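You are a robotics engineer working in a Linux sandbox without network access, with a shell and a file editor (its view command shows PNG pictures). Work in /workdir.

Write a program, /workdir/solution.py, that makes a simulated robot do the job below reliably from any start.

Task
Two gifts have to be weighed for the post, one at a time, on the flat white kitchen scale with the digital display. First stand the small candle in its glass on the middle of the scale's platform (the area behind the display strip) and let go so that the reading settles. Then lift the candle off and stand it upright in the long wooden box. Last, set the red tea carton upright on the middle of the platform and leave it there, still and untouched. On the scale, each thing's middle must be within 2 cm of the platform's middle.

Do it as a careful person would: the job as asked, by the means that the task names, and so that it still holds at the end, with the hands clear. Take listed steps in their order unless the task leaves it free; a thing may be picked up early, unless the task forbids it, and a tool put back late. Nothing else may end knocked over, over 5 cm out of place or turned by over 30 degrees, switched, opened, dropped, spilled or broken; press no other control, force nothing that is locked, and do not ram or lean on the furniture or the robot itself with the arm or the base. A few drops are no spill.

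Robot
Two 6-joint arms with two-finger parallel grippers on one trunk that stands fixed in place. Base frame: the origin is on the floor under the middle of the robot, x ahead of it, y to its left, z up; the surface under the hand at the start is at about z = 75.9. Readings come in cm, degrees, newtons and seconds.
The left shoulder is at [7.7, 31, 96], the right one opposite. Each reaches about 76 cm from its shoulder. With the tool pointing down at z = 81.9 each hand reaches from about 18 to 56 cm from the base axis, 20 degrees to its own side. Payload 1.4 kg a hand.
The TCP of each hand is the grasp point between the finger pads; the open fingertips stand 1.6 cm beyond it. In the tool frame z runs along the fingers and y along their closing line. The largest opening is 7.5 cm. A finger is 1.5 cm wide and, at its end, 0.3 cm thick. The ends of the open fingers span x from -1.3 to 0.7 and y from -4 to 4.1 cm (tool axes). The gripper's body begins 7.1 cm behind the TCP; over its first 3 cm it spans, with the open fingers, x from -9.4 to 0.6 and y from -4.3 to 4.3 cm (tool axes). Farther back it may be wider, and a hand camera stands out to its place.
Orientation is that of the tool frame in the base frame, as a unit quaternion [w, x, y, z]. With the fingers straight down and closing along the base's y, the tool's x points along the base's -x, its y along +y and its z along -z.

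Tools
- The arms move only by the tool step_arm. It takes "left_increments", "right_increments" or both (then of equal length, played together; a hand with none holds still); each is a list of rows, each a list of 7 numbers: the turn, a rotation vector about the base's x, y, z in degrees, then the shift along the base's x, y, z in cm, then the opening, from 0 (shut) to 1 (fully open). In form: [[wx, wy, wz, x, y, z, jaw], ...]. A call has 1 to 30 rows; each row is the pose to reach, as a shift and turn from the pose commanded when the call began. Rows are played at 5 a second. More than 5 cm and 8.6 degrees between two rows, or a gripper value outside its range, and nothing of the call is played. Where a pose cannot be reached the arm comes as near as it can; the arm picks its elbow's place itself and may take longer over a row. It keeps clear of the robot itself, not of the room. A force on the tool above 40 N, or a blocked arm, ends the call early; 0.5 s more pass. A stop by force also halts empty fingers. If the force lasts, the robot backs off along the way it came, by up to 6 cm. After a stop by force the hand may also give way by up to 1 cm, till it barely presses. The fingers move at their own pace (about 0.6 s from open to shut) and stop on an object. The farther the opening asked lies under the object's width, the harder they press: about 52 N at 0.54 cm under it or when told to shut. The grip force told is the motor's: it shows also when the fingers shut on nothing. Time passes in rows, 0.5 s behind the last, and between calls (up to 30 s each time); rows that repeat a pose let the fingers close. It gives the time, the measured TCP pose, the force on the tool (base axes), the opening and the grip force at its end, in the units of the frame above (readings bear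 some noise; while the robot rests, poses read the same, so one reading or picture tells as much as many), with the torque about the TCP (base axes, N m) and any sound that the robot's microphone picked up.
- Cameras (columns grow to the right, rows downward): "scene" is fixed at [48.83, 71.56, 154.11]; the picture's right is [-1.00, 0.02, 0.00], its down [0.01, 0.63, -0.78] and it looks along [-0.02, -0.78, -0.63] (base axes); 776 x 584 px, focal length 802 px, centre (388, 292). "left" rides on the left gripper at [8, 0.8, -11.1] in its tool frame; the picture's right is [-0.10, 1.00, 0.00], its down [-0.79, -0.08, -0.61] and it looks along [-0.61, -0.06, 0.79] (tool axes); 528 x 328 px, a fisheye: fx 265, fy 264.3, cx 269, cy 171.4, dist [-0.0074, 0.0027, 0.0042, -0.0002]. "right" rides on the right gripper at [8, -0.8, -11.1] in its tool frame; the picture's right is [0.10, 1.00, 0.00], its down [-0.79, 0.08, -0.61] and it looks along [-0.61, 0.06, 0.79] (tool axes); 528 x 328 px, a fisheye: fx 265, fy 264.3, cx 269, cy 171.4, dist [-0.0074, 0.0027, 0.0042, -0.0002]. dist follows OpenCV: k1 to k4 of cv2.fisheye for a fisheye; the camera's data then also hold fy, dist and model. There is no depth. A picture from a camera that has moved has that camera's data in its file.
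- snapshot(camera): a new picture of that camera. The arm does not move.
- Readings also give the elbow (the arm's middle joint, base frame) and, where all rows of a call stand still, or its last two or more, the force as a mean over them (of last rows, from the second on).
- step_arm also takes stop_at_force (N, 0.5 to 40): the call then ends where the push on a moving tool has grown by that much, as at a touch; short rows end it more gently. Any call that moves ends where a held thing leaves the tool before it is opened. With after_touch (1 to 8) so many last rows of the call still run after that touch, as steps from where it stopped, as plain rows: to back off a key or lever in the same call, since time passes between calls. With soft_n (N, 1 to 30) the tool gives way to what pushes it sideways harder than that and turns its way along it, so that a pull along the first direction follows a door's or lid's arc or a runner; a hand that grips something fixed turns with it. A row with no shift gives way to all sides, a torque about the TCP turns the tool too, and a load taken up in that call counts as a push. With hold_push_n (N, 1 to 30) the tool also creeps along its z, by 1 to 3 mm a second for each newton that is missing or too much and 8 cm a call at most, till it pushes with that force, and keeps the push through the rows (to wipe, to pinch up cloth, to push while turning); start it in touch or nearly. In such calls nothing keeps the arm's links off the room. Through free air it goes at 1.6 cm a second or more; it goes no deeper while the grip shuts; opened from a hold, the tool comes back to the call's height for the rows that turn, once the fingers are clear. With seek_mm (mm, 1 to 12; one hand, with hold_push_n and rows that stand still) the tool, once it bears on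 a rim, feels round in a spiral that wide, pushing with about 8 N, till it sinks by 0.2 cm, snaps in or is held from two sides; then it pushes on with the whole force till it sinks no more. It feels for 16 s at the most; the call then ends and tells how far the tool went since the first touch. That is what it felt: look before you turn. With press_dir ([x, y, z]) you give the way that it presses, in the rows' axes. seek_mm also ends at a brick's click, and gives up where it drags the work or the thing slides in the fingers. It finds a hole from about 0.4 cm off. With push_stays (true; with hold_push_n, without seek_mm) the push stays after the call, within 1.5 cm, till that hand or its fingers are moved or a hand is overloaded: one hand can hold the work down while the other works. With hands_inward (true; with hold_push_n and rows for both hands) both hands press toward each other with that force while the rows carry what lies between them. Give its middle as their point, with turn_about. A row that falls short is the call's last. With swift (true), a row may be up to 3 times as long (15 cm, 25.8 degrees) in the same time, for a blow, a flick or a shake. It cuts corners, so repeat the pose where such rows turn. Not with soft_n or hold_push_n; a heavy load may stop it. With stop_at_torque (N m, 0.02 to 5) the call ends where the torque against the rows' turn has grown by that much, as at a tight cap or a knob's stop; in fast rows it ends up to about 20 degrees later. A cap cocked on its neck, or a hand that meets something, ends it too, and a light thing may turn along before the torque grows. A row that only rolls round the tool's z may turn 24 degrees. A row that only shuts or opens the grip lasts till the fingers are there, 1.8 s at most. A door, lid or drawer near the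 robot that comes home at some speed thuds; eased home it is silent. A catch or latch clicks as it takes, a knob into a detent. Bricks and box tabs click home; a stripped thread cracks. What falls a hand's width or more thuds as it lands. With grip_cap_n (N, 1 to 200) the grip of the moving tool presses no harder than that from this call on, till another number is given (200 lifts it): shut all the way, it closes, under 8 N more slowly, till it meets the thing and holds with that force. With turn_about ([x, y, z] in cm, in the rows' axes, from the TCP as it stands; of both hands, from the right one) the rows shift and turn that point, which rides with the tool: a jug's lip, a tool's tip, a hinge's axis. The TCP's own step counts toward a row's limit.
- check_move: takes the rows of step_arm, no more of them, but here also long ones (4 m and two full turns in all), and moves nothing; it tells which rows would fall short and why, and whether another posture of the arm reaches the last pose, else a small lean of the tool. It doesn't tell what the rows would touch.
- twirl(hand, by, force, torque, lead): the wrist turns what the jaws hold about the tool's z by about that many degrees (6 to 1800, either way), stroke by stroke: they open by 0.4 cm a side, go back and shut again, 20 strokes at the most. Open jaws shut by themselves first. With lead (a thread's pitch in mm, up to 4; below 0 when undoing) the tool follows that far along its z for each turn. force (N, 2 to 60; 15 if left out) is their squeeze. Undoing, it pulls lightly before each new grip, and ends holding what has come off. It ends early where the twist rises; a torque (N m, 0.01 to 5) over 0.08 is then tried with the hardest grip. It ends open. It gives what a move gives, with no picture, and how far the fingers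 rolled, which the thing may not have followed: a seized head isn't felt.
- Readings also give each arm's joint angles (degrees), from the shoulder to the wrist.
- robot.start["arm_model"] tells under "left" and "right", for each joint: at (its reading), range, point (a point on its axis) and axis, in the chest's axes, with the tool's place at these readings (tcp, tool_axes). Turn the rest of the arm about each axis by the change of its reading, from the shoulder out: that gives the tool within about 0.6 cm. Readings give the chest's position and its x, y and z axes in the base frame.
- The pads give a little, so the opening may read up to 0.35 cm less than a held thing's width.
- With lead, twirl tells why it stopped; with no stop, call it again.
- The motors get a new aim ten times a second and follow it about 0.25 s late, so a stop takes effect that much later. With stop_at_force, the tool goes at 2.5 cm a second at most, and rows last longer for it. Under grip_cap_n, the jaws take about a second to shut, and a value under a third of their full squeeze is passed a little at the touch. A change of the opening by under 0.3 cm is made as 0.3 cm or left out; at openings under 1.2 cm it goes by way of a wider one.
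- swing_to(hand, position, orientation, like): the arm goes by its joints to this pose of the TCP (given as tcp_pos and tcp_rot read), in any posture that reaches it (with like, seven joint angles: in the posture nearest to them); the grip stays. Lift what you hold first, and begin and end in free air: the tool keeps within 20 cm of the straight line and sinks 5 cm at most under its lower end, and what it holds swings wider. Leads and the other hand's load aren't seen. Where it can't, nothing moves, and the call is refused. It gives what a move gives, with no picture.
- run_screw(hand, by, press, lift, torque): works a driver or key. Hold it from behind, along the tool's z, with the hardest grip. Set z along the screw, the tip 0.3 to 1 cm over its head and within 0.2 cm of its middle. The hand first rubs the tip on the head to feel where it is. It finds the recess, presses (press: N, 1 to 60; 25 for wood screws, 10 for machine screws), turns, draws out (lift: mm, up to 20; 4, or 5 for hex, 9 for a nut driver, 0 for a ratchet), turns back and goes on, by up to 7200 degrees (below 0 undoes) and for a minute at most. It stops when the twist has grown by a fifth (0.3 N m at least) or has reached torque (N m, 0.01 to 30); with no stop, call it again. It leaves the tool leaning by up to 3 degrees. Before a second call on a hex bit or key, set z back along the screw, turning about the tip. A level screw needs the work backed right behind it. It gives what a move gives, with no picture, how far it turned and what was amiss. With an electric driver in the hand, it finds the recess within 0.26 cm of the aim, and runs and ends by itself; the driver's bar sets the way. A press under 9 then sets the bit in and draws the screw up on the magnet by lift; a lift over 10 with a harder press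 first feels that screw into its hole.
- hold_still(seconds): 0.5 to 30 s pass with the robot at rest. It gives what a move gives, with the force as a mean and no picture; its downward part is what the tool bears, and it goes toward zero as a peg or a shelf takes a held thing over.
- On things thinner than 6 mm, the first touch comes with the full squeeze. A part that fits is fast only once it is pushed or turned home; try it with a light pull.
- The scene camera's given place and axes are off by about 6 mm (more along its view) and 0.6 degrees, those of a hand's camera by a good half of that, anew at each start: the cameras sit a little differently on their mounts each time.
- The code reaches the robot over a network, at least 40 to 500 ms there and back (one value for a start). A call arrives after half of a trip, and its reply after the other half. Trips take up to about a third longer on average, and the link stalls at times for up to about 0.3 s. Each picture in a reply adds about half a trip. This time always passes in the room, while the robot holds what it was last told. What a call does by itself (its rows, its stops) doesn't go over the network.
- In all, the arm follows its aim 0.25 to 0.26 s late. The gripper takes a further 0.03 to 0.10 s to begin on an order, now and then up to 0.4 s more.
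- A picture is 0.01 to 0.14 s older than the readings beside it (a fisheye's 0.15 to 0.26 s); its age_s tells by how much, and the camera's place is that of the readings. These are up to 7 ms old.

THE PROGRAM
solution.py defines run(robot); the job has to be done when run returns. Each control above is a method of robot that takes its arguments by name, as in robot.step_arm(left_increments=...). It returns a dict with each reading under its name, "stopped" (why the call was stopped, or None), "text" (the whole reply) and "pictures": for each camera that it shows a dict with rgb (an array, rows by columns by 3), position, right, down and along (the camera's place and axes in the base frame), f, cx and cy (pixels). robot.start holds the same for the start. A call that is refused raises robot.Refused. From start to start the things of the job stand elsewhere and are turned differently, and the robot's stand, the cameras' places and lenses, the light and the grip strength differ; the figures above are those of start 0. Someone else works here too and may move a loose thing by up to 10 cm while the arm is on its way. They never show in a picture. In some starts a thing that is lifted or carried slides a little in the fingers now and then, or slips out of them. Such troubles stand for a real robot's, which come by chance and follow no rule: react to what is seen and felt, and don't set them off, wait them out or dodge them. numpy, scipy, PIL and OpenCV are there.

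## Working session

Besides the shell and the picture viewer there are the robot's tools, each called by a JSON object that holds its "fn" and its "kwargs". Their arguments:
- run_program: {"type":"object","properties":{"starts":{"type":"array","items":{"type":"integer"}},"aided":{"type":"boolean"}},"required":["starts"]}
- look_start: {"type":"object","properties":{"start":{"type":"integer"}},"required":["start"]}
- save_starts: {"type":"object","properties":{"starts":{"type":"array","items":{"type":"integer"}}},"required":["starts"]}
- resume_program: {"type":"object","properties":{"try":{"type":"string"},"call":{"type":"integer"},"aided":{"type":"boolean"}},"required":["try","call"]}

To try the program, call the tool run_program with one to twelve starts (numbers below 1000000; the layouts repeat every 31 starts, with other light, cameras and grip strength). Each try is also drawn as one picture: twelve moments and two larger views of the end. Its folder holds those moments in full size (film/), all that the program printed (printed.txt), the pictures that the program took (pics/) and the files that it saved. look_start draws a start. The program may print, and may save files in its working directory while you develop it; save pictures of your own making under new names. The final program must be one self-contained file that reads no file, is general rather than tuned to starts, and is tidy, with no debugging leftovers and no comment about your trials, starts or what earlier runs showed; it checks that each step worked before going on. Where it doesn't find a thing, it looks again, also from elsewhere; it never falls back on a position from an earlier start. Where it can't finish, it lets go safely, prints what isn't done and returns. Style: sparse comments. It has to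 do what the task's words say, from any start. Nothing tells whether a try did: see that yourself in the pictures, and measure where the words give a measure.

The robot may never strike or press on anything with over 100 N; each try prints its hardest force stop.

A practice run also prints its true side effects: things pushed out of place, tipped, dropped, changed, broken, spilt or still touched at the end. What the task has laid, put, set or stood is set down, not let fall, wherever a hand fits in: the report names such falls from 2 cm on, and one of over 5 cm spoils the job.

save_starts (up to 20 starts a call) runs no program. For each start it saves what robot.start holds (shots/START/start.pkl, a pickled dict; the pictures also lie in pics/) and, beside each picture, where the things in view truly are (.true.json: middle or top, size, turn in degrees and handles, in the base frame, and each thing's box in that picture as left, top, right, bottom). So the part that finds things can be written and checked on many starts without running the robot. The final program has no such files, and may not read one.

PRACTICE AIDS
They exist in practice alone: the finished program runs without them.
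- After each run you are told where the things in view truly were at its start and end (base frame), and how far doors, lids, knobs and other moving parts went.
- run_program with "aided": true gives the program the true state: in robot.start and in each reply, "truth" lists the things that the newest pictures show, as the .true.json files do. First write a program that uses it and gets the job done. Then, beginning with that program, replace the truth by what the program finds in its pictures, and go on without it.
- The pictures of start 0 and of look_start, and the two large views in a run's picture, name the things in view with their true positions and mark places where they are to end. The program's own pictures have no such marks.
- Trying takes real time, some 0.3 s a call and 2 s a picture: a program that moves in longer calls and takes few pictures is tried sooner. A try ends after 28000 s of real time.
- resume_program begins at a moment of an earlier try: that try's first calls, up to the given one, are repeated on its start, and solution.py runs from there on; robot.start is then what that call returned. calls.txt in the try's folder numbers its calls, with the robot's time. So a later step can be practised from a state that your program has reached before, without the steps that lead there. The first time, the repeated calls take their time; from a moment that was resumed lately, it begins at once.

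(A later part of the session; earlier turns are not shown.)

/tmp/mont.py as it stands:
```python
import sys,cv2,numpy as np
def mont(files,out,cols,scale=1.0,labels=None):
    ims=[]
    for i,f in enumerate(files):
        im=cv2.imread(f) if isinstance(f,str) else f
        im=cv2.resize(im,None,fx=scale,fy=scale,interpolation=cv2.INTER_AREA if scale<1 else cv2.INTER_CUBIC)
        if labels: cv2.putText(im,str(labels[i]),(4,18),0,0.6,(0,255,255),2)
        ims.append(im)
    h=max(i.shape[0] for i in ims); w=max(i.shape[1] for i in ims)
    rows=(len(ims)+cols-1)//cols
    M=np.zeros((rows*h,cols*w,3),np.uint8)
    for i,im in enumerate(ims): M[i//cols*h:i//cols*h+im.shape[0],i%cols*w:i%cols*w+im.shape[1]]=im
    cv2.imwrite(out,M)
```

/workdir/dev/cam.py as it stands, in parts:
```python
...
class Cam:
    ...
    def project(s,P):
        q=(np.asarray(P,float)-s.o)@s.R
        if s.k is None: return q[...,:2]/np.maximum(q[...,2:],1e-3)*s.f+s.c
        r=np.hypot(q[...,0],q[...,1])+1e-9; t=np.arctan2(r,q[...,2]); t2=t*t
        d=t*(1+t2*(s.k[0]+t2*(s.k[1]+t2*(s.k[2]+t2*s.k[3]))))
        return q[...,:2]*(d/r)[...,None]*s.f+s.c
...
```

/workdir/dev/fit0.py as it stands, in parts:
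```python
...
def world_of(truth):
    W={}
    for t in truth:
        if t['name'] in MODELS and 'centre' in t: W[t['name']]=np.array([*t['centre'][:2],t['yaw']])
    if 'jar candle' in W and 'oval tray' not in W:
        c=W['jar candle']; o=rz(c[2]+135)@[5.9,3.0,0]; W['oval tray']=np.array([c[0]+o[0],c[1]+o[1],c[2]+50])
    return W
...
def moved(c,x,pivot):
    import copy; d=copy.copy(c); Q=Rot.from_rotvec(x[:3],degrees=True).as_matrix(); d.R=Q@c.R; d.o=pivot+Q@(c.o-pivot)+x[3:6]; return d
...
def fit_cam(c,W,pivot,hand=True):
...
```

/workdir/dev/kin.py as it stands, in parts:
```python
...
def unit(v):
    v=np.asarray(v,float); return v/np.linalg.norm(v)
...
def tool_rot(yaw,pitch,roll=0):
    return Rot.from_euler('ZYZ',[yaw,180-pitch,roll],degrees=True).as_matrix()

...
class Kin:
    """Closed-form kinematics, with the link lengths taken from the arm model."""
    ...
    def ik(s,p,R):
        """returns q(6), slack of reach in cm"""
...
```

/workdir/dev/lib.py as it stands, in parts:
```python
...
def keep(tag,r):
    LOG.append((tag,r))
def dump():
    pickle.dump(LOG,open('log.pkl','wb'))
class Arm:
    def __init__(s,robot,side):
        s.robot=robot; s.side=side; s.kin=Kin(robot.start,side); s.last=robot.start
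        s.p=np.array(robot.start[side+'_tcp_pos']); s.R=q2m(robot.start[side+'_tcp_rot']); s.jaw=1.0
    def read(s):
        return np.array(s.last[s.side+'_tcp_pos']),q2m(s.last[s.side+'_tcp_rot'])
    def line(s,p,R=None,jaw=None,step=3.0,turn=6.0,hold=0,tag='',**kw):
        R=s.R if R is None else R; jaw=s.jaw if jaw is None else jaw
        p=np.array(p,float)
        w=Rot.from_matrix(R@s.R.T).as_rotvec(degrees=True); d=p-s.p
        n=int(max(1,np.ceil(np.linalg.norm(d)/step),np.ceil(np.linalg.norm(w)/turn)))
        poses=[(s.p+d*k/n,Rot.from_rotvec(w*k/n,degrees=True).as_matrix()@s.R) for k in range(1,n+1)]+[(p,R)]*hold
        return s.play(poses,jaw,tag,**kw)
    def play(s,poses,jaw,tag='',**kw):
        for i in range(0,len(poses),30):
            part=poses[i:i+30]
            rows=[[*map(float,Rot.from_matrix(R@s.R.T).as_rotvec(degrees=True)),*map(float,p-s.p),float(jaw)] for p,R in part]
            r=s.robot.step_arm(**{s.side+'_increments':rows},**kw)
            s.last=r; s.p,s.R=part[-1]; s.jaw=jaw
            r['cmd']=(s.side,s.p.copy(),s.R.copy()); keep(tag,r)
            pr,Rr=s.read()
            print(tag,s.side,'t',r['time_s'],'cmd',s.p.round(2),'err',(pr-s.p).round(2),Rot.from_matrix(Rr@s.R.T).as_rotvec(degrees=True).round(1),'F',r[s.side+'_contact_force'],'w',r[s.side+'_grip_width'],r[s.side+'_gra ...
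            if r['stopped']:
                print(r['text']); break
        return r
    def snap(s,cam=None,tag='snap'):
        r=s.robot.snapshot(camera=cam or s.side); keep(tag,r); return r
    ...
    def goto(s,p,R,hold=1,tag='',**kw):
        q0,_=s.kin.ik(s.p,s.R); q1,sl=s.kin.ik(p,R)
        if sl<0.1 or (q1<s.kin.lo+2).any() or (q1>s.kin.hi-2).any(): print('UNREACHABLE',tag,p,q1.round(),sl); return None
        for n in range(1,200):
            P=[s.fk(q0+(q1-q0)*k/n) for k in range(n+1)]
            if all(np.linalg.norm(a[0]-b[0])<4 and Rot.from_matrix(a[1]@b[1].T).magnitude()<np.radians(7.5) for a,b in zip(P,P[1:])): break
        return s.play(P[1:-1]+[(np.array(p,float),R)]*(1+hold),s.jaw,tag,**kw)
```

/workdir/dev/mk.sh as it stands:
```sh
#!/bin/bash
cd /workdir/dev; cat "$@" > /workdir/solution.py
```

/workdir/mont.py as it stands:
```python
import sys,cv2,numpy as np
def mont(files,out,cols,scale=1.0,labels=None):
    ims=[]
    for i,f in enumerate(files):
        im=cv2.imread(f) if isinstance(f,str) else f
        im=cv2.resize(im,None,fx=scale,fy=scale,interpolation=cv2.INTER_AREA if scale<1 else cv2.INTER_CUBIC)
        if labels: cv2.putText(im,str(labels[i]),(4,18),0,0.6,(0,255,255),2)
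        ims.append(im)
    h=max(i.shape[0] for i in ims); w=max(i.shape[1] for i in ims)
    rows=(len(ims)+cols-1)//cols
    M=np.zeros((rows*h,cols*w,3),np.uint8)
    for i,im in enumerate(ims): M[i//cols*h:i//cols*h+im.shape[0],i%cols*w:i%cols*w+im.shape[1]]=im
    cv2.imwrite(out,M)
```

```bash
cd /workdir/dev && python3 - <<'E'
s=open('lib.py').read()
s=s.replace("LOG=[]","LOG=[]\n_f=open('dev.txt','w')\ndef dprint(*a): print(*a,file=_f,flush=True)\n")
s=s.replace("            print(tag,s.side,'t'","            dprint(tag,s.side,'t'").replace("print(r['text']); break","dprint(r['text']); break")
s=s.replace("list(r.get('pictures',{})))","[k for k in r if 'reach' in k or 'sound' in k])")
open('lib.py','w').write(s)
E
cat > e3.py <<'E'
np.set_printoptions(precision=2,suppress=True)
def tr(r,name):
    for t in r.get('truth',[]):
        if t['name']==name and 'centre' in t: return t['centre'],t['yaw'],t['tilt']
def settle(a,p,R,n=2):
    for _ in range(n):
        pr,Rr=a.read()
        if np.linalg.norm(pr-p)<.15: break
        a.line(a.p+(p-pr),R,tag='settle')
def run(robot):
  try:
    keep('start',robot.start)
    A={k:Arm(robot,k) for k in('left','right')}
    for k,sg in(('left',1),('right',-1)):
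        A[k].goto([22,sg*50,102],tool_rot(sg*50,15),tag='park')
    r=A['left'].snap('scene'); W=world_of(r['truth']); C=W['jar candle'][:2]
    S=np.array([t['top'] for t in r['truth'] if t['name']=='kitchen scale pan'][0])
    k='left' if C[1]>0 else 'right'; a=A[k]; az=np.degrees(np.arctan2(*(C-a.kin.base[:2])[::-1]))
    lat,dy=(-3.3,-10) if k=='left' else (3.3,-15)
    for pitch in range(45,80):
        R=tool_rot(az+dy,pitch); g=np.r_[C,83.2]+rz(az+dy)@[0,lat,0]
        if a.kin.ik(g,R)[1]>1.5: break
    print('pitch',pitch); fw=rz(az+dy)[:,0]; a.jaw=3.2/7.5
    x=np.zeros(6); Q=np.eye(3)
    for i,off in enumerate(([-14,12],[-8,8],[-3,5],[0,3.5])):
        p=g+fw*off[0]+[0,0,off[1]]-x[3:]
        a.goto(p,Q.T@R,tag='appr'); r=a.snap(); W.update(world_of(r['truth'])); C=W['jar candle'][:2]; g=np.r_[C,83.2]+rz(az+dy)@[0,lat,0]
        x,sd,w=fit_cam(Cam(r['pictures'][k]),W,a.read()[0]); Q=Rot.from_rotvec(x[:3],degrees=True).as_matrix(); print(x,sd.max(),C)
    R=Q.T@R; settle(a,g+[0,0,3.0]-x[3:],R); a.snap()
    a.line(a.p+[0,0,-2.5],step=1,tag='down'); settle(a,g-x[3:],R); r=a.snap(); a.snap('scene'); print('down',a.read()[0]+x[3:]-g,tr(r,'jar candle'))
    a.line(a.p,jaw=0,hold=3,tag='shut',grip_cap_n=30); r=a.snap(); print('shut',a.last[k+'_grip_width'],a.last[k+'_grasp_force'],tr(r,'jar candle'))
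    a.line(a.p+[0,0,5],step=1.5,tag='lift'); r=a.snap(); a.snap('scene'); print('lift',a.last[k+'_grip_width'],tr(r,'jar candle'),a.read()[0]+x[3:])
    az2=np.degrees(np.arctan2(*(S[:2]-a.kin.base[:2])[::-1])); yaw=az2+(-25 if k=='left' else -15); R2=rz(yaw-az-dy)@R
    g2=np.r_[S[:2],84.2]+rz(yaw)@[0,lat,0]-x[3:]
    a.line(a.p+[0,0,3]-fw*5,step=2); a.line(g2+[0,0,7],R2,step=2,turn=4,tag='carry'); r=a.snap(); a.snap('scene'); print('carried',a.last[k+'_grip_width'],tr(r,'jar candle'))
    for dz in (3,1.5,1,.5,0,-.5,-1,-1.5):
        a.line(g2+[0,0,dz],step=1,hold=2,tag='set'); r=a.snap(); print('set',dz,a.read()[0]-a.p,a.last[k+'_contact_force'],tr(r,'jar candle'))
    a.snap('scene'); a.line(a.p+[0,0,1],jaw=3.2/7.5,hold=2,tag='open'); a.line(a.p+[0,0,6],step=2); r=a.snap(); a.snap('scene'); print('free',tr(r,'jar candle'))
  finally: dump()
E
./mk.sh kin.py cam.py lib.py fit0.py e3.py; cat >> ../solution.py <<'E'
def rz(a):
    c,s=np.cos(np.radians(a)),np.sin(np.radians(a)); return np.array([[c,-s,0],[s,c,0],[0,0,1.]])
E
```

```text
(no output)
```

{"fn": "run_program", "kwargs": {"starts": [0,1], "aided": true}}

```text
start 0: the program ran to its end; ended at 41 s after 49 calls; force stops 0; side effects: none; picture: runs/005_start0/film.png
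truly, at the start (base frame, cm): jar candle middle [73.3, 7.6, 80.1], turned -135.0 degrees; kitchen scale pan top [54.3, -6.5, 77.8], turned -45.0 degrees; peg box top [26.2, 8.8, 76.7], turned 95.0 degrees; tea box middle [66.5, -22.6, 79.9], turned -135.0 degrees; kitchen scale tare button middle [50.8, -17.7, 77.9], slid to -0.0 (shut 0.0, open 0.2); peg box middle [26.2, 8.8, 80.5], turned 95.0 degrees; kitchen scale middle [53.0, -7.8, 76.9], turned -45.0 degrees
truly, at the end (base frame, cm): jar candle middle [55.7, -7.3, 81.1], turned -175.0 degrees; kitchen scale pan top [54.3, -6.5, 77.8], turned -45.0 degrees; peg box top [26.2, 8.8, 76.7], turned 95.0 degrees; tea box middle [66.5, -22.6, 79.9], turned -135.0 degrees; kitchen scale middle [53.0, -7.8, 76.9], turned -45.0 degrees; kitchen scale tare button middle [50.8, -17.7, 77.9], slid to -0.0 (shut 0.0, open 0.2); table pepper shaker middle [78.3, -3.7, 81.0], turned -135.0 degrees; peg box middle [26.2, 8.8, 80.5], turned 95.0 degrees; table salt shaker middle [83.1, -0.3, 81.0], turned -135.0 degrees; wad of napkins middle [72.7, 19.2, 83.6], turned -95.0 degrees; wad of napkins middle [74.3, 18.6, 84.0], turned -95.0 degrees; oval tray middle [79.2, 10.6, 76.4], turned -85.0 degrees; napkin holder middle [73.5, 19.1, 81.8], turned -95.0 degrees; battery table lamp middle [86.3, 9.2, 89.8], turned -135.0 degrees; table lamp switch middle [84.3, 11.1, 79.3], turned to 50.0 degrees (shut 0.0, open 50.0); aisle chair middle [56.8, -13.9, 39.9], turned 135.0 degrees
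truly, parts that move: kitchen scale tare button slides from 0 (shut) to 2 (open) mm: -0 at the start, -0 to -0 on the way, -0 at the end; table lamp switch turns from 0 (shut) to 50 (open) degrees: 50 at the start, 50 to 50 on the way, 50 at the end
pitch 60
[ 1.73  4.55  2.84 -0.45  0.52 -0.97] 0.28339095918811424 [73.3  7.6]
[ 1.9   4.52  3.18 -0.41  0.76 -0.97] 0.29690958719541 [73.3  7.6]
[ 1.65  4.71  2.56 -0.28  0.8  -1.29] 0.2762830455523561 [73.3  7.6]
[ 1.8   4.67  2.87 -0.38  0.67 -2.11] 0.22847407221423424 [73.3  7.6]
down [-0.03  0.04 -0.24] ([73.3, 7.6, 80.1], -135.0, 0)
shut 0.23 31.5 ([74.4, 7.0, 80.1], -142.0, 0)
lift 0.23 ([72.9, 7.5, 80.4], -142.0, 5) [70.8   5.02 83.81]
carried 0.23 ([54.0, -6.1, 84.4], -174.0, 8)
set 3 [-0.68  0.59 -1.43] [0.4, -0.3, 0.3] ([54.1, -6.2, 82.0], -174.0, 7)
set 1.5 [-0.45  0.42 -0.67] [0.4, -0.1, 1.3] ([54.5, -6.4, 81.4], -174.0, 5)
set 1 [-0.28  0.3  -0.29] [-0.5, 0.6, 1.9] ([54.7, -6.6, 81.3], -175.0, 4)
set 0.5 [-0.12  0.18  0.11] [-1.1, 0.9, 2.3] ([55.0, -6.8, 81.3], -175.0, 3)
set 0 [-0.03  0.08  0.51] [-0.3, 0.0, 2.4] ([55.1, -6.9, 81.2], -175.0, 2)
set -0.5 [ 0.13 -0.08  0.92] [-1.1, -0.8, 2.9] ([55.4, -7.1, 81.2], -175.0, 1)
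set -1 [ 0.25 -0.13  1.29] [0.0, 0.6, 2.6] ([55.6, -7.2, 81.1], -175.0, 1)
set -1.5 [ 0.34 -0.26  1.74] [-1.3, 2.1, 4.6] ([55.7, -7.3, 81.1], -175.0, 1)
free ([55.7, -7.3, 81.1], -175.0, 0)

start 1: the program ran to its end; ended at 51 s after 49 calls; force stops 0; side effects: none; picture: runs/005_start1/film.png
truly, at the start (base frame, cm): jar candle middle [71.2, -16.8, 80.1], turned 135.0 degrees; kitchen scale pan top [57.1, 2.3, 77.8], turned -135.0 degrees; peg box top [67.6, 29.0, 76.7], turned -37.0 degrees; tea box middle [41.0, -9.9, 79.9], turned 135.0 degrees; kitchen scale tare button middle [45.9, 5.7, 77.9], slid to -0.0 (shut 0.0, open 0.2); kitchen scale middle [55.9, 3.5, 76.9], turned -135.0 degrees; peg box middle [67.6, 29.0, 80.5], turned -37.0 degrees; table pepper shaker middle [60.0, -21.8, 81.0], turned 135.0 degrees; table salt shaker middle [63.3, -26.5, 81.0], turned 135.0 degrees
truly, at the end (base frame, cm): jar candle middle [69.9, -17.2, 80.1], turned 135.0 degrees; kitchen scale pan top [57.1, 2.3, 77.8], turned -135.0 degrees; peg box top [67.6, 29.0, 76.7], turned -37.0 degrees; tea box middle [41.0, -9.9, 79.9], turned 135.0 degrees; kitchen scale middle [55.9, 3.5, 76.9], turned -135.0 degrees; kitchen scale tare button middle [45.9, 5.7, 77.9], slid to -0.0 (shut 0.0, open 0.2); peg box middle [67.6, 29.0, 80.5], turned -37.0 degrees; table pepper shaker middle [60.0, -21.8, 81.0], turned 135.0 degrees; wad of napkins middle [82.8, -16.1, 83.6], turned 175.0 degrees; table salt shaker middle [63.3, -26.5, 81.0], turned 135.0 degrees; napkin holder middle [82.7, -17.0, 81.8], turned 175.0 degrees; wad of napkins middle [82.3, -17.8, 84.0], turned 175.0 degrees; oval tray middle [74.2, -22.6, 76.4], turned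 -175.0 degrees; table lamp switch middle [74.7, -27.8, 79.3], turned to 50.0 degrees (shut 0.0, open 50.0); battery table lamp middle [72.8, -29.7, 89.8], turned 135.0 degrees; aisle chair middle [49.7, -0.2, 39.9], turned 45.0 degrees
truly, parts that move: kitchen scale tare button slides from 0 (shut) to 2 (open) mm: -0 at the start, -0 to -0 on the way, -0 at the end; table lamp switch turns from 0 (shut) to 50 (open) degrees: 50 at the start, 50 to 50 on the way, 50 at the end
pitch 53
[-1.63  0.83 -0.89  0.09  0.09 -0.47] 0.4576307689911511 [ 71.2 -16.8]
[-1.44  0.95 -0.81  0.01  0.36 -0.52] 0.2373775561135111 [ 71.2 -16.8]
[-1.25  0.84 -0.79 -0.25  0.36 -0.59] 0.28016340754362495 [ 71.2 -16.8]
[-3.07  2.35  3.61 -0.05  0.66 -0.81] 0.2983207243676693 [ 71.2 -16.8]
down [-0.12 -0.13 -0.23] ([71.2, -16.8, 80.1], 135.0, 0)
shut 0.73 29.7 ([71.3, -17.0, 80.1], 135.0, 0)
lift 0.13 ([69.9, -17.2, 80.1], 135.0, 0) [ 70.77 -13.78  85.31]
carried 0.0 ([69.9, -17.2, 80.1], 135.0, 0)
set 3 [ 4.58 -0.23 -4.23] [-0.8, -0.3, 1.2] ([69.9, -17.2, 80.1], 135.0, 0)
set 1.5 [ 4.65 -0.21 -4.23] [1.0, -0.6, 1.3] ([69.9, -17.2, 80.1], 135.0, 0)
set 1 [ 4.6  -0.19 -4.24] [0.7, 0.5, 1.2] ([69.9, -17.2, 80.1], 135.0, 0)
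set 0.5 [ 4.6  -0.22 -4.12] [-0.3, 0.4, 1.0] ([69.9, -17.2, 80.1], 135.0, 0)
set 0 [ 4.58 -0.29 -4.36] [-1.3, -1.7, 1.3] ([69.9, -17.2, 80.1], 135.0, 0)
set -0.5 [ 4.57 -0.24 -4.3 ] [-0.1, -0.8, 1.2] ([69.9, -17.2, 80.1], 135.0, 0)
set -1 [ 4.57 -0.18 -4.25] [-0.6, -0.1, 2.1] ([69.9, -17.2, 80.1], 135.0, 0)
set -1.5 [ 4.78 -0.08 -3.84] [-0.1, 0.0, 3.1] ([69.9, -17.2, 80.1], 135.0, 0)
free ([69.9, -17.2, 80.1], 135.0, 0)
```

```bash
cd /workdir/dev && cat > /tmp/g.py <<'E'
exec(open('/workdir/dev/base.py').read())
ims=[]
for run in ['005_start0','005_start1']:
    L=pickle.load(open(f'/workdir/runs/{run}/log.pkl','rb'))
    H=[r['pictures'][k]['rgb'][::-1,::-1,::-1].copy() for t,r in L[1:] for k in ('left','right') if k in r.get('pictures',{})]
    ims+=[cv2.resize(H[i][20:328,110:420],None,fx=1.55,fy=1.55,interpolation=cv2.INTER_CUBIC) for i in (2,5,6,7)]
mont(ims,'/tmp/v/a.png',4)
E
python3 /tmp/g.py; grep -v "^set\|^park" ../runs/005_start1/dev.txt | cut -c1-170 | grep -v "^right_\|^left_\|^chest" | tail -12
```

```text
appr right t 14.2 cmd [ 68.4  -13.68  88.72] err [-0.15  0.34  0.47] [ 0.4 -0.8 -0. ] F [-7.8, -2.2, -0.6] w 3.23 0.1 None []
appr right t 15.9 cmd [ 71.65 -13.87  87.29] err [-0.09  0.52  0.58] [ 0.5 -0.6 -0.1] F [-10.1, -2.3, -0.5] w 3.23 0.1 None []
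down right t 20.3 cmd [ 71.73 -14.69  85.28] err [0.12 0.41 0.69] [-0.  -0.6  0.5] F [2.1, 0.5, 1.3] w 3.23 0.1 None []
shut right t 25.4 cmd [ 71.47 -14.37  83.68] err [0.03 0.15 0.32] [ 0.1 -0.2  0.3] F [2.2, 1.2, 1.0] w 0.73 29.7 None []
lift right t 27.4 cmd [ 71.47 -14.37  88.68] err [-0.65 -0.07 -2.56] [-0.8  2.8  0.4] F [1.8, 0.6, -3.2] w 0.13 0.1 None []
 right t 29.0 cmd [ 66.48 -14.06  91.68] err [ 4.35 -0.27 -4.67] [-0.5  2.3  0.5] F [-9.5, -3.4, -0.5] w 0.0 39.8 stopped in row 1 (right hand): the held thing left the t
time_s: 29.0
right joints allow a turn about the tool's z of: [100.0, -130.0]
stopped in row 1 (right hand): the held thing left the tool; the commanded pose is now the measured one
carry right t 31.9 cmd [56.17  4.79 92.01] err [ 4.27 -0.55 -6.26] [-2.1  2.8 -0.3] F [-0.3, 0.3, -2.1] w 0.0 38.4 None []
open right t 48.7 cmd [56.17  4.79 84.51] err [ 4.86 -0.03 -4.75] [-0.6  0.8  0.1] F [2.4, 2.1, -1.1] w 3.2 0.2 None []
 right t 50.0 cmd [56.17  4.79 90.51] err [ 4.24 -0.49 -6.4 ] [-2.   2.8  0.2] F [-0.8, -1.2, -1.7] w 3.2 0.1 None []
```

View /tmp/v/a.png

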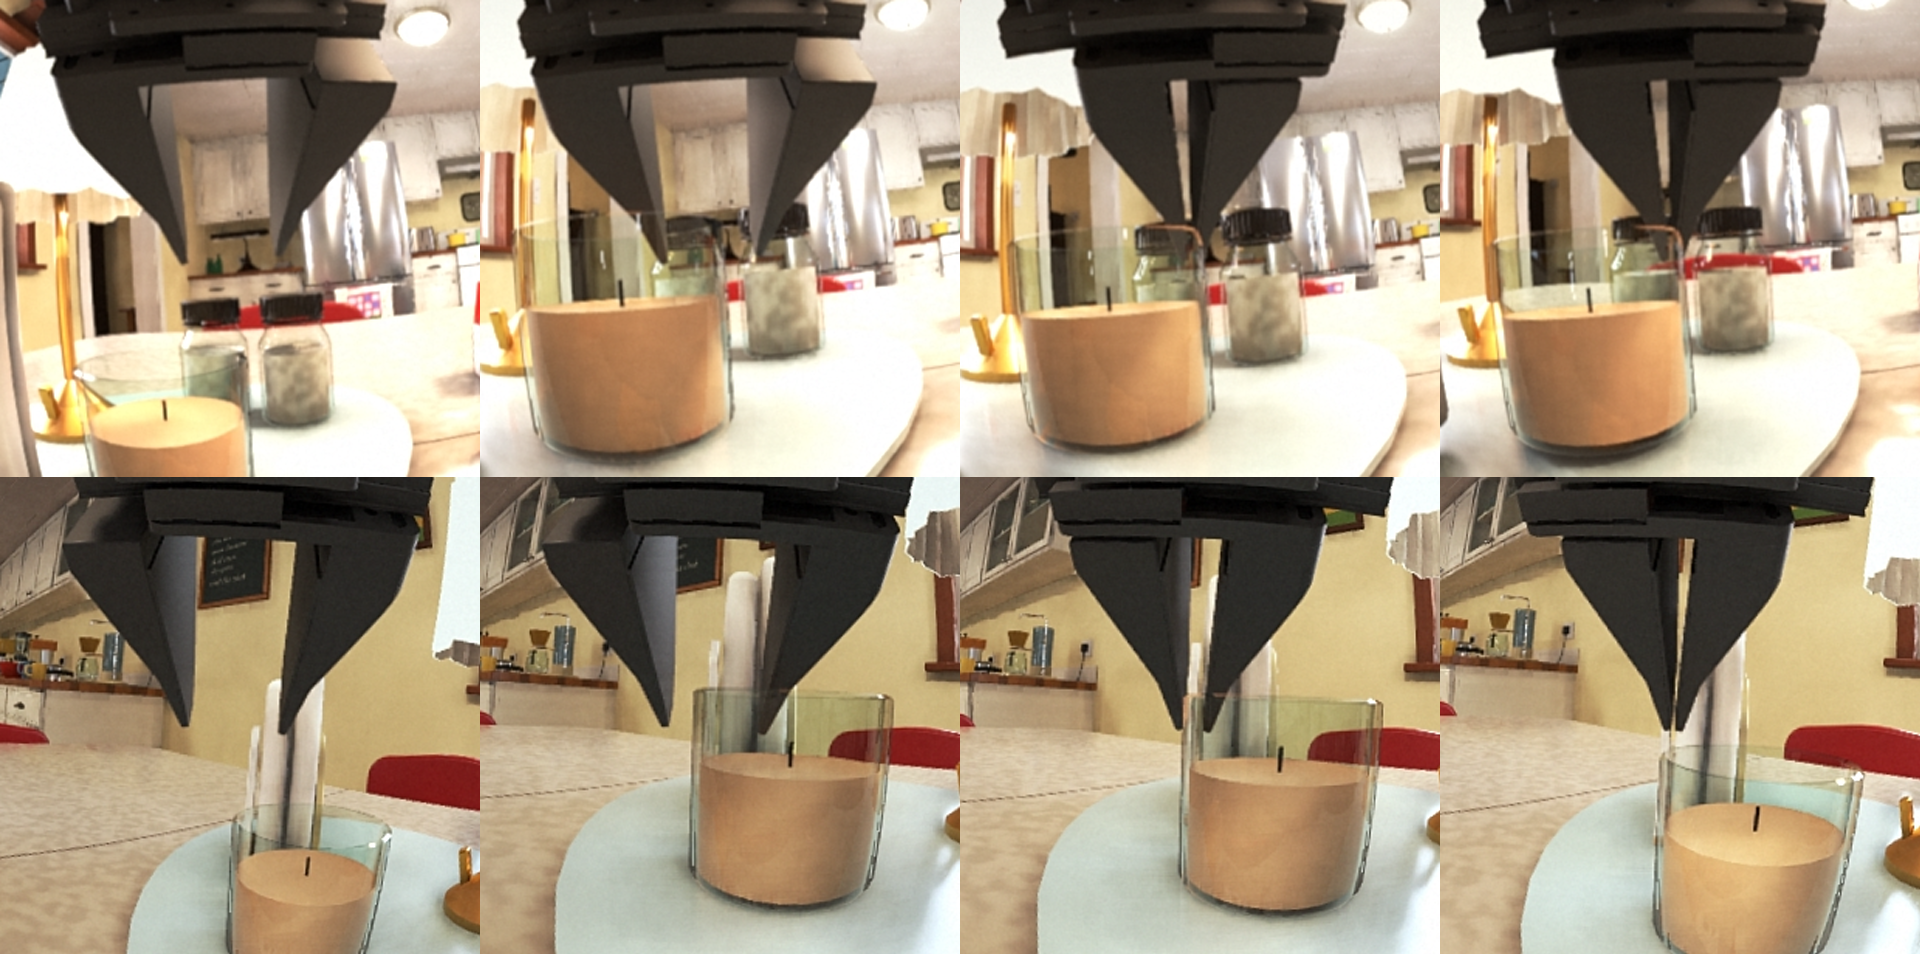

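```bash
cd /workdir/dev && cat > /tmp/g.py <<'E'
exec(open('/workdir/dev/base.py').read())
for run in ['005_start0','005_start1']:
    L=pickle.load(open(f'/workdir/runs/{run}/log.pkl','rb')); st=L[0][1]
    K={k:Kin(st,k) for k in('left','right')}; prev={}; off=0
    for tag,r in L:
        if 'cmd' in r and tag!='park':
            k,p,R=r['cmd']; qc,_=K[k].ik(p,R); qm=np.delete(r[k+'_joint angles'],2)
            if r['stopped']: print(r['stopped']); break
            if k in prev: print(tag.ljust(7),qm.round().astype(int),'d',(qm-prev[k]).round(1),'lag',(qc-qm).round(1),'F',r[k+'_contact_force'],r[k+'_ft_torque'])
            prev[k]=qm
L=pickle.load(open(f'/workdir/runs/005_start0/log.pkl','rb'))
S=[r['pictures']['scene']['rgb'][...,::-1].copy() for t,r in L[1:] if 'scene' in r.get('pictures',{})]
mont([S[0],S[1][150:500,60:500],S[-1][150:500,150:600]],'/tmp/v/a.png',3,0.85)
E
python3 /tmp/g.py
```

```text
appr    [18 42 82 -9 79 -6] d [  1.   14.8 -13.3  -6.4  -1.6  -0.8] lag [ 0.1  0.7 -0.6 -0.1 -0.5 -0.2] F [-10.4, 3.0, 0.6] [-0.01, 0.12, 0.11]
appr    [19 56 64 -5 79 -6] d [  1.2  13.9 -18.8   4.    0.3   0.1] lag [-0.   1.3 -1.3  0.8 -0.2  0.2] F [-9.6, 3.8, 0.1] [-0.03, -0.08, -0.04]
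appr    [20 66 48  1 80 -6] d [  0.6   9.6 -15.4   6.    1.1   0.1] lag [ 0.1  1.8 -2.7  1.3  0.   0.4] F [-12.5, 5.0, 0.1] [0.0, -0.11, -0.03]
settle  [20 67 45  3 80 -6] d [ 0.   1.6 -3.3  1.4 -0.1  0.1] lag [-0.   1.8 -2.2  1.1 -0.3  0.3] F [-16.6, 5.3, 1.5] [-0.01, -0.16, 0.0]
settle  [20 67 45  2 80 -6] d [ 0.   0.2  0.4 -0.4  0.   0. ] lag [-0.   1.2 -0.9  0.2 -0.3  0.3] F [4.0, -1.6, 0.5] [0.06, 0.02, 0.02]
down    [20 70 46 -1 80 -6] d [ 0.   2.1  1.  -3.1  0.   0. ] lag [-0.   1.1 -0.1 -0.5 -0.3  0.3] F [1.2, 0.5, 0.8] [0.04, 0.07, -0.05]
settle  [20 70 48 -2 80 -6] d [ 0.   0.2  1.8 -1.6  0.   0. ] lag [-0.1  0.8 -0.3 -0.4 -0.4  0.3] F [-6.8, 3.1, 2.5] [0.02, 0.01, -0.03]
settle  [20 70 48 -2 80 -6] d [ 0.  -0.1  0.   0.   0.   0. ] lag [-0.   0.8 -1.   0.4 -0.3  0.3] F [-7.6, 2.6, 0.0] [0.0, -0.07, 0.0]
shut    [19 70 47 -2 80 -6] d [-0.1  0.1 -0.6  0.1  0.   0.1] lag [ 0.1  0.7 -0.4  0.3 -0.3  0.2] F [3.6, -1.3, 1.3] [0.14, 0.07, 0.04]
lift    [20 68 45  6 80 -6] d [ 0.1 -1.2 -2.6  8.5  0.   0. ] lag [-0.  -1.6 -2.3 -0.2 -0.3  0.2] F [-2.9, 1.6, -4.7] [-0.06, -0.11, -0.04]
        [19 51 70  0 80 -6] d [ -0.5 -17.7  24.7  -6.7  -0.5  -0.1] lag [-0.4 -1.4 -0.6 -2.3 -0.6 -0.1] F [9.2, -3.6, -2.1] [-0.01, 0.02, 0.01]
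carry   [ 34  39  88  -4  63 -14] d [ 14.7 -11.4  18.5  -4.1 -16.6  -8.3] lag [ 0.1 -1.7 -1.  -1.7 -0.5 -0.7] F [3.3, -1.8, -4.2] [-0.1, -0.04, 0.09]
set     [ 34  42  91 -10  63 -14] d [ 0.1  2.4  2.7 -5.9  0.   0. ] lag [ 0.  -0.4 -0.1 -3.  -0.5 -0.7] F [0.4, -0.3, 0.3] [-0.02, 0.1, 0.05]
set     [ 34  43  92 -14  63 -14] d [ 0.   1.1  1.  -3.4  0.   0. ] lag [ 0.   0.2 -0.2 -2.2 -0.5 -0.7] F [0.4, -0.1, 1.3] [0.03, 0.12, 0.09]
set     [ 34  43  92 -15  63 -14] d [ 0.   0.5  0.  -1.3 -0.1 -0.1] lag [ 0.   0.2  0.1 -1.8 -0.4 -0.6] F [-0.5, 0.6, 1.9] [0.09, 0.09, 0.09]
set     [ 34  44  92 -16  63 -14] d [ 0.   0.4  0.1 -1.1 -0.1 -0.1] lag [ 0.   0.4  0.2 -1.5 -0.3 -0.5] F [-1.1, 0.9, 2.3] [0.12, 0.13, 0.12]
set     [ 34  44  92 -18  63 -14] d [ 0.   0.2  0.3 -1.3 -0.1  0. ] lag [ 0.   0.8  0.1 -1.  -0.2 -0.5] F [-0.3, 0.0, 2.4] [0.06, 0.12, 0.12]
set     [ 34  45  92 -19  63 -14] d [ 0.   0.6  0.1 -1.3  0.   0. ] lag [ 0.   0.8  0.2 -0.5 -0.2 -0.5] F [-1.1, -0.8, 2.9] [0.15, 0.08, 0.11]
set     [ 34  45  92 -20  62 -15] d [ 0.   0.3  0.2 -1.1 -0.2 -0.2] lag [ 0.   1.2  0.2 -0.3  0.  -0.3] F [0.0, 0.6, 2.6] [0.16, 0.12, 0.12]
set     [ 34  45  92 -21  62 -15] d [ 0.   0.3  0.  -1.   0.   0. ] lag [ 0.   1.5  0.4 -0.   0.  -0.3] F [-1.3, 2.1, 4.6] [0.32, 0.2, 0.13]
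open    [ 34  45  92 -20  62 -15] d [0.1 0.1 0.1 0.5 0.1 0. ] lag [-0.1  0.1 -0.1  1.1 -0.1 -0.3] F [1.1, -0.5, 0.6] [-0.02, 0.03, -0.02]
        [ 34  40  89 -10  62 -15] d [-0.2 -5.5 -3.3 10.3 -0.1  0. ] lag [ 0.1 -0.8 -0.7  1.1  0.  -0.3] F [1.2, -1.3, -3.5] [-0.1, -0.05, 0.0]
appr    [ 20  40  78  10 108  16] d [ -3.6  12.1 -10.6  -3.6  -3.9  -1.7] lag [-0.3  0.8 -0.7 -0.2 -0.4 -0.3] F [-6.1, -1.8, 1.6] [-0.02, 0.07, -0.05]
appr    [ 18  54  61  12 106  14] d [ -2.3  13.4 -16.8   2.1  -1.9  -1.5] lag [-0.4  1.  -1.2  0.9 -0.1 -0.4] F [-7.8, -2.2, -0.6] [0.02, -0.04, -0.06]
appr    [ 17  65  42  20 105  13] d [ -1.1  11.9 -19.8   7.9  -0.8  -0.8] lag [-0.4  0.8 -0.7  0.5 -0.1 -0.5] F [-10.1, -2.3, -0.5] [0.07, -0.09, -0.03]
settle  [ 17  65  46  16 107  16] d [-0.2  0.   4.8 -3.9  2.2  3. ] lag [-0.5 -1.1  1.1 -1.1  0.1  0.3] F [2.7, 2.0, -0.5] [-0.03, 0.09, 0.05]
settle  [ 17  65  43  18 107  16] d [-0.2 -0.2 -2.9  2.1  0.   0. ] lag [-0.3 -0.8  0.7 -0.1  0.1  0.2] F [13.7, 4.7, -0.6] [-0.01, 0.07, 0.05]
down    [ 17  65  47  14 107  16] d [ 0.   0.2  3.2 -4.1  0.   0. ] lag [-0.3  0.2  0.8 -0.5  0.1  0.2] F [2.1, 0.5, 1.3] [-0.02, 0.05, 0.0]
settle  [ 17  66  52  10 107  16] d [ 0.1  0.1  4.9 -4.6  0.   0. ] lag [-0.2  0.3  0.1 -0.2  0.3  0.4] F [8.1, 1.7, 0.3] [0.0, 0.12, 0.02]
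settle  [ 17  66  51  10 107  16] d [ 0.   0.1 -0.4  0.4  0.1  0. ] lag [-0.   0.6 -1.2  0.7  0.3  0.5] F [-8.3, -2.9, 0.0] [0.03, -0.05, 0.04]
shut    [ 17  66  50  11 107  16] d [ 0.   0.4 -1.2  0.7  0.1  0.3] lag [-0.   0.2  0.  -0.   0.2  0.2] F [2.2, 1.2, 1.0] [-0.05, 0.14, 0.08]
lift    [ 17  65  44  20 107  16] d [ 0.  -0.8 -5.4  9.3 -0.1  0. ] lag [-0.  -1.7 -0.6 -0.5  0.3  0.2] F [1.8, 0.6, -3.2] [-0.01, 0.12, 0.06]
stopped in row 1 (right hand): the held thing left the tool; the commanded pose is now the measured one
```

View /tmp/v/a.png

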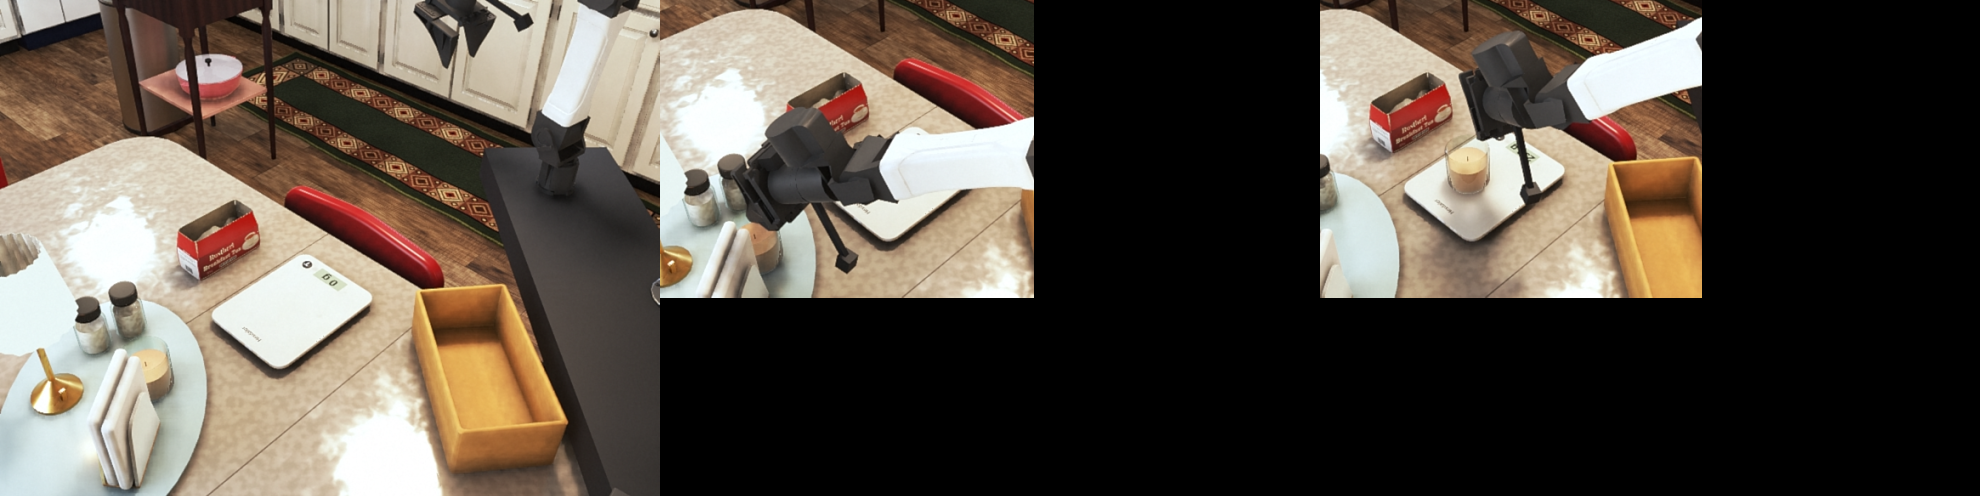

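```bash
cd /workdir/dev && cat > /tmp/g.py <<'E'
exec(open('/workdir/dev/base.py').read()); exec(open('/workdir/dev/fit0.py').read())
def views(run):
    L=pickle.load(open(f'/workdir/runs/{run}/log.pkl','rb')); W=world_of(L[0][1]['truth']); out=[]
    for t,r in L:
        if 'left_tcp_pos' in r: last=r
        for k in ('left','right'):
            if k in r.get('pictures',{}): out.append((Cam(r['pictures'][k]),np.array(last[k+'_tcp_pos']),W))
    return out
def cal(v):
    c,p,W=v; x,_,_=fit_cam(c,W,p); return moved(c,x,p)
def upright(c,ctr,half,z0,z1,S,axis=None):
    d=unit(np.r_[ctr-c.o[:2],0]); e=np.array([d[1],-d[0],0]) if axis is None else rz(axis)[:,0]
    aa,zz=np.meshgrid(np.arange(-half,half,1/S),np.arange(z1,z0,-1/S))
    uv=c.project(np.r_[ctr,76]+aa[...,None]*e+zz[...,None]*[0,0,1]).astype(np.float32)
    im=cv2.remap(c.rgb[...,::-1].copy(),uv[...,0],uv[...,1],cv2.INTER_CUBIC); st=1 if S>30 else 2
    for a in range(-int(half),int(half)+1,st):
        for z in range(0,int(z1)+1,st): cv2.circle(im,(int((a+half)*S),int((z1-z)*S)),1,(255,0,0),-1)
        cv2.putText(im,str(a),(int((a+half)*S)-5,12),0,.4,(255,0,0),1)
    for z in range(0,int(z1)+1,st): cv2.putText(im,str(z),(0,int((z1-z)*S)+4),0,.4,(255,0,0),1)
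    return im
A=views('005_start0'); B=views('005_start1'); C=views('004_start0'); Dd=views('004_start1')
a=cal(A[2]); b=cal(B[3]); b2=cal(B[2]); 
ims=[upright(b,np.array([71.2,-16.8]),6,-2,10,40),upright(cal(A[3]),np.array([78.3,-3.7]),6,-2,10,40),upright(a,np.array([86.3,9.2]),15,-2,28,16),upright(a,np.array([72.7,19.2]),10,-3,17,24,-95),
 upright(cal(C[3]),np.array([66.5,-22.6])+rz(-45)[:2,0]*-3.3,8,-4,12,30,45),upright(cal(Dd[2]),np.array([41,-9.9])+rz(135)[:2,0]*6.8,8,-4,12,30,45),upright(cal(Dd[11]),np.array([55.9,3.5])+rz(45)[:2,0]*-8.5,6,-4,8,40,135),upright(cal(Dd[11]),np.array([82.7,-17]),10,-3,17,24)]
mont(ims,'/tmp/v/a.png',4)
E
python3 /tmp/g.py
```

```text
(no output)
```

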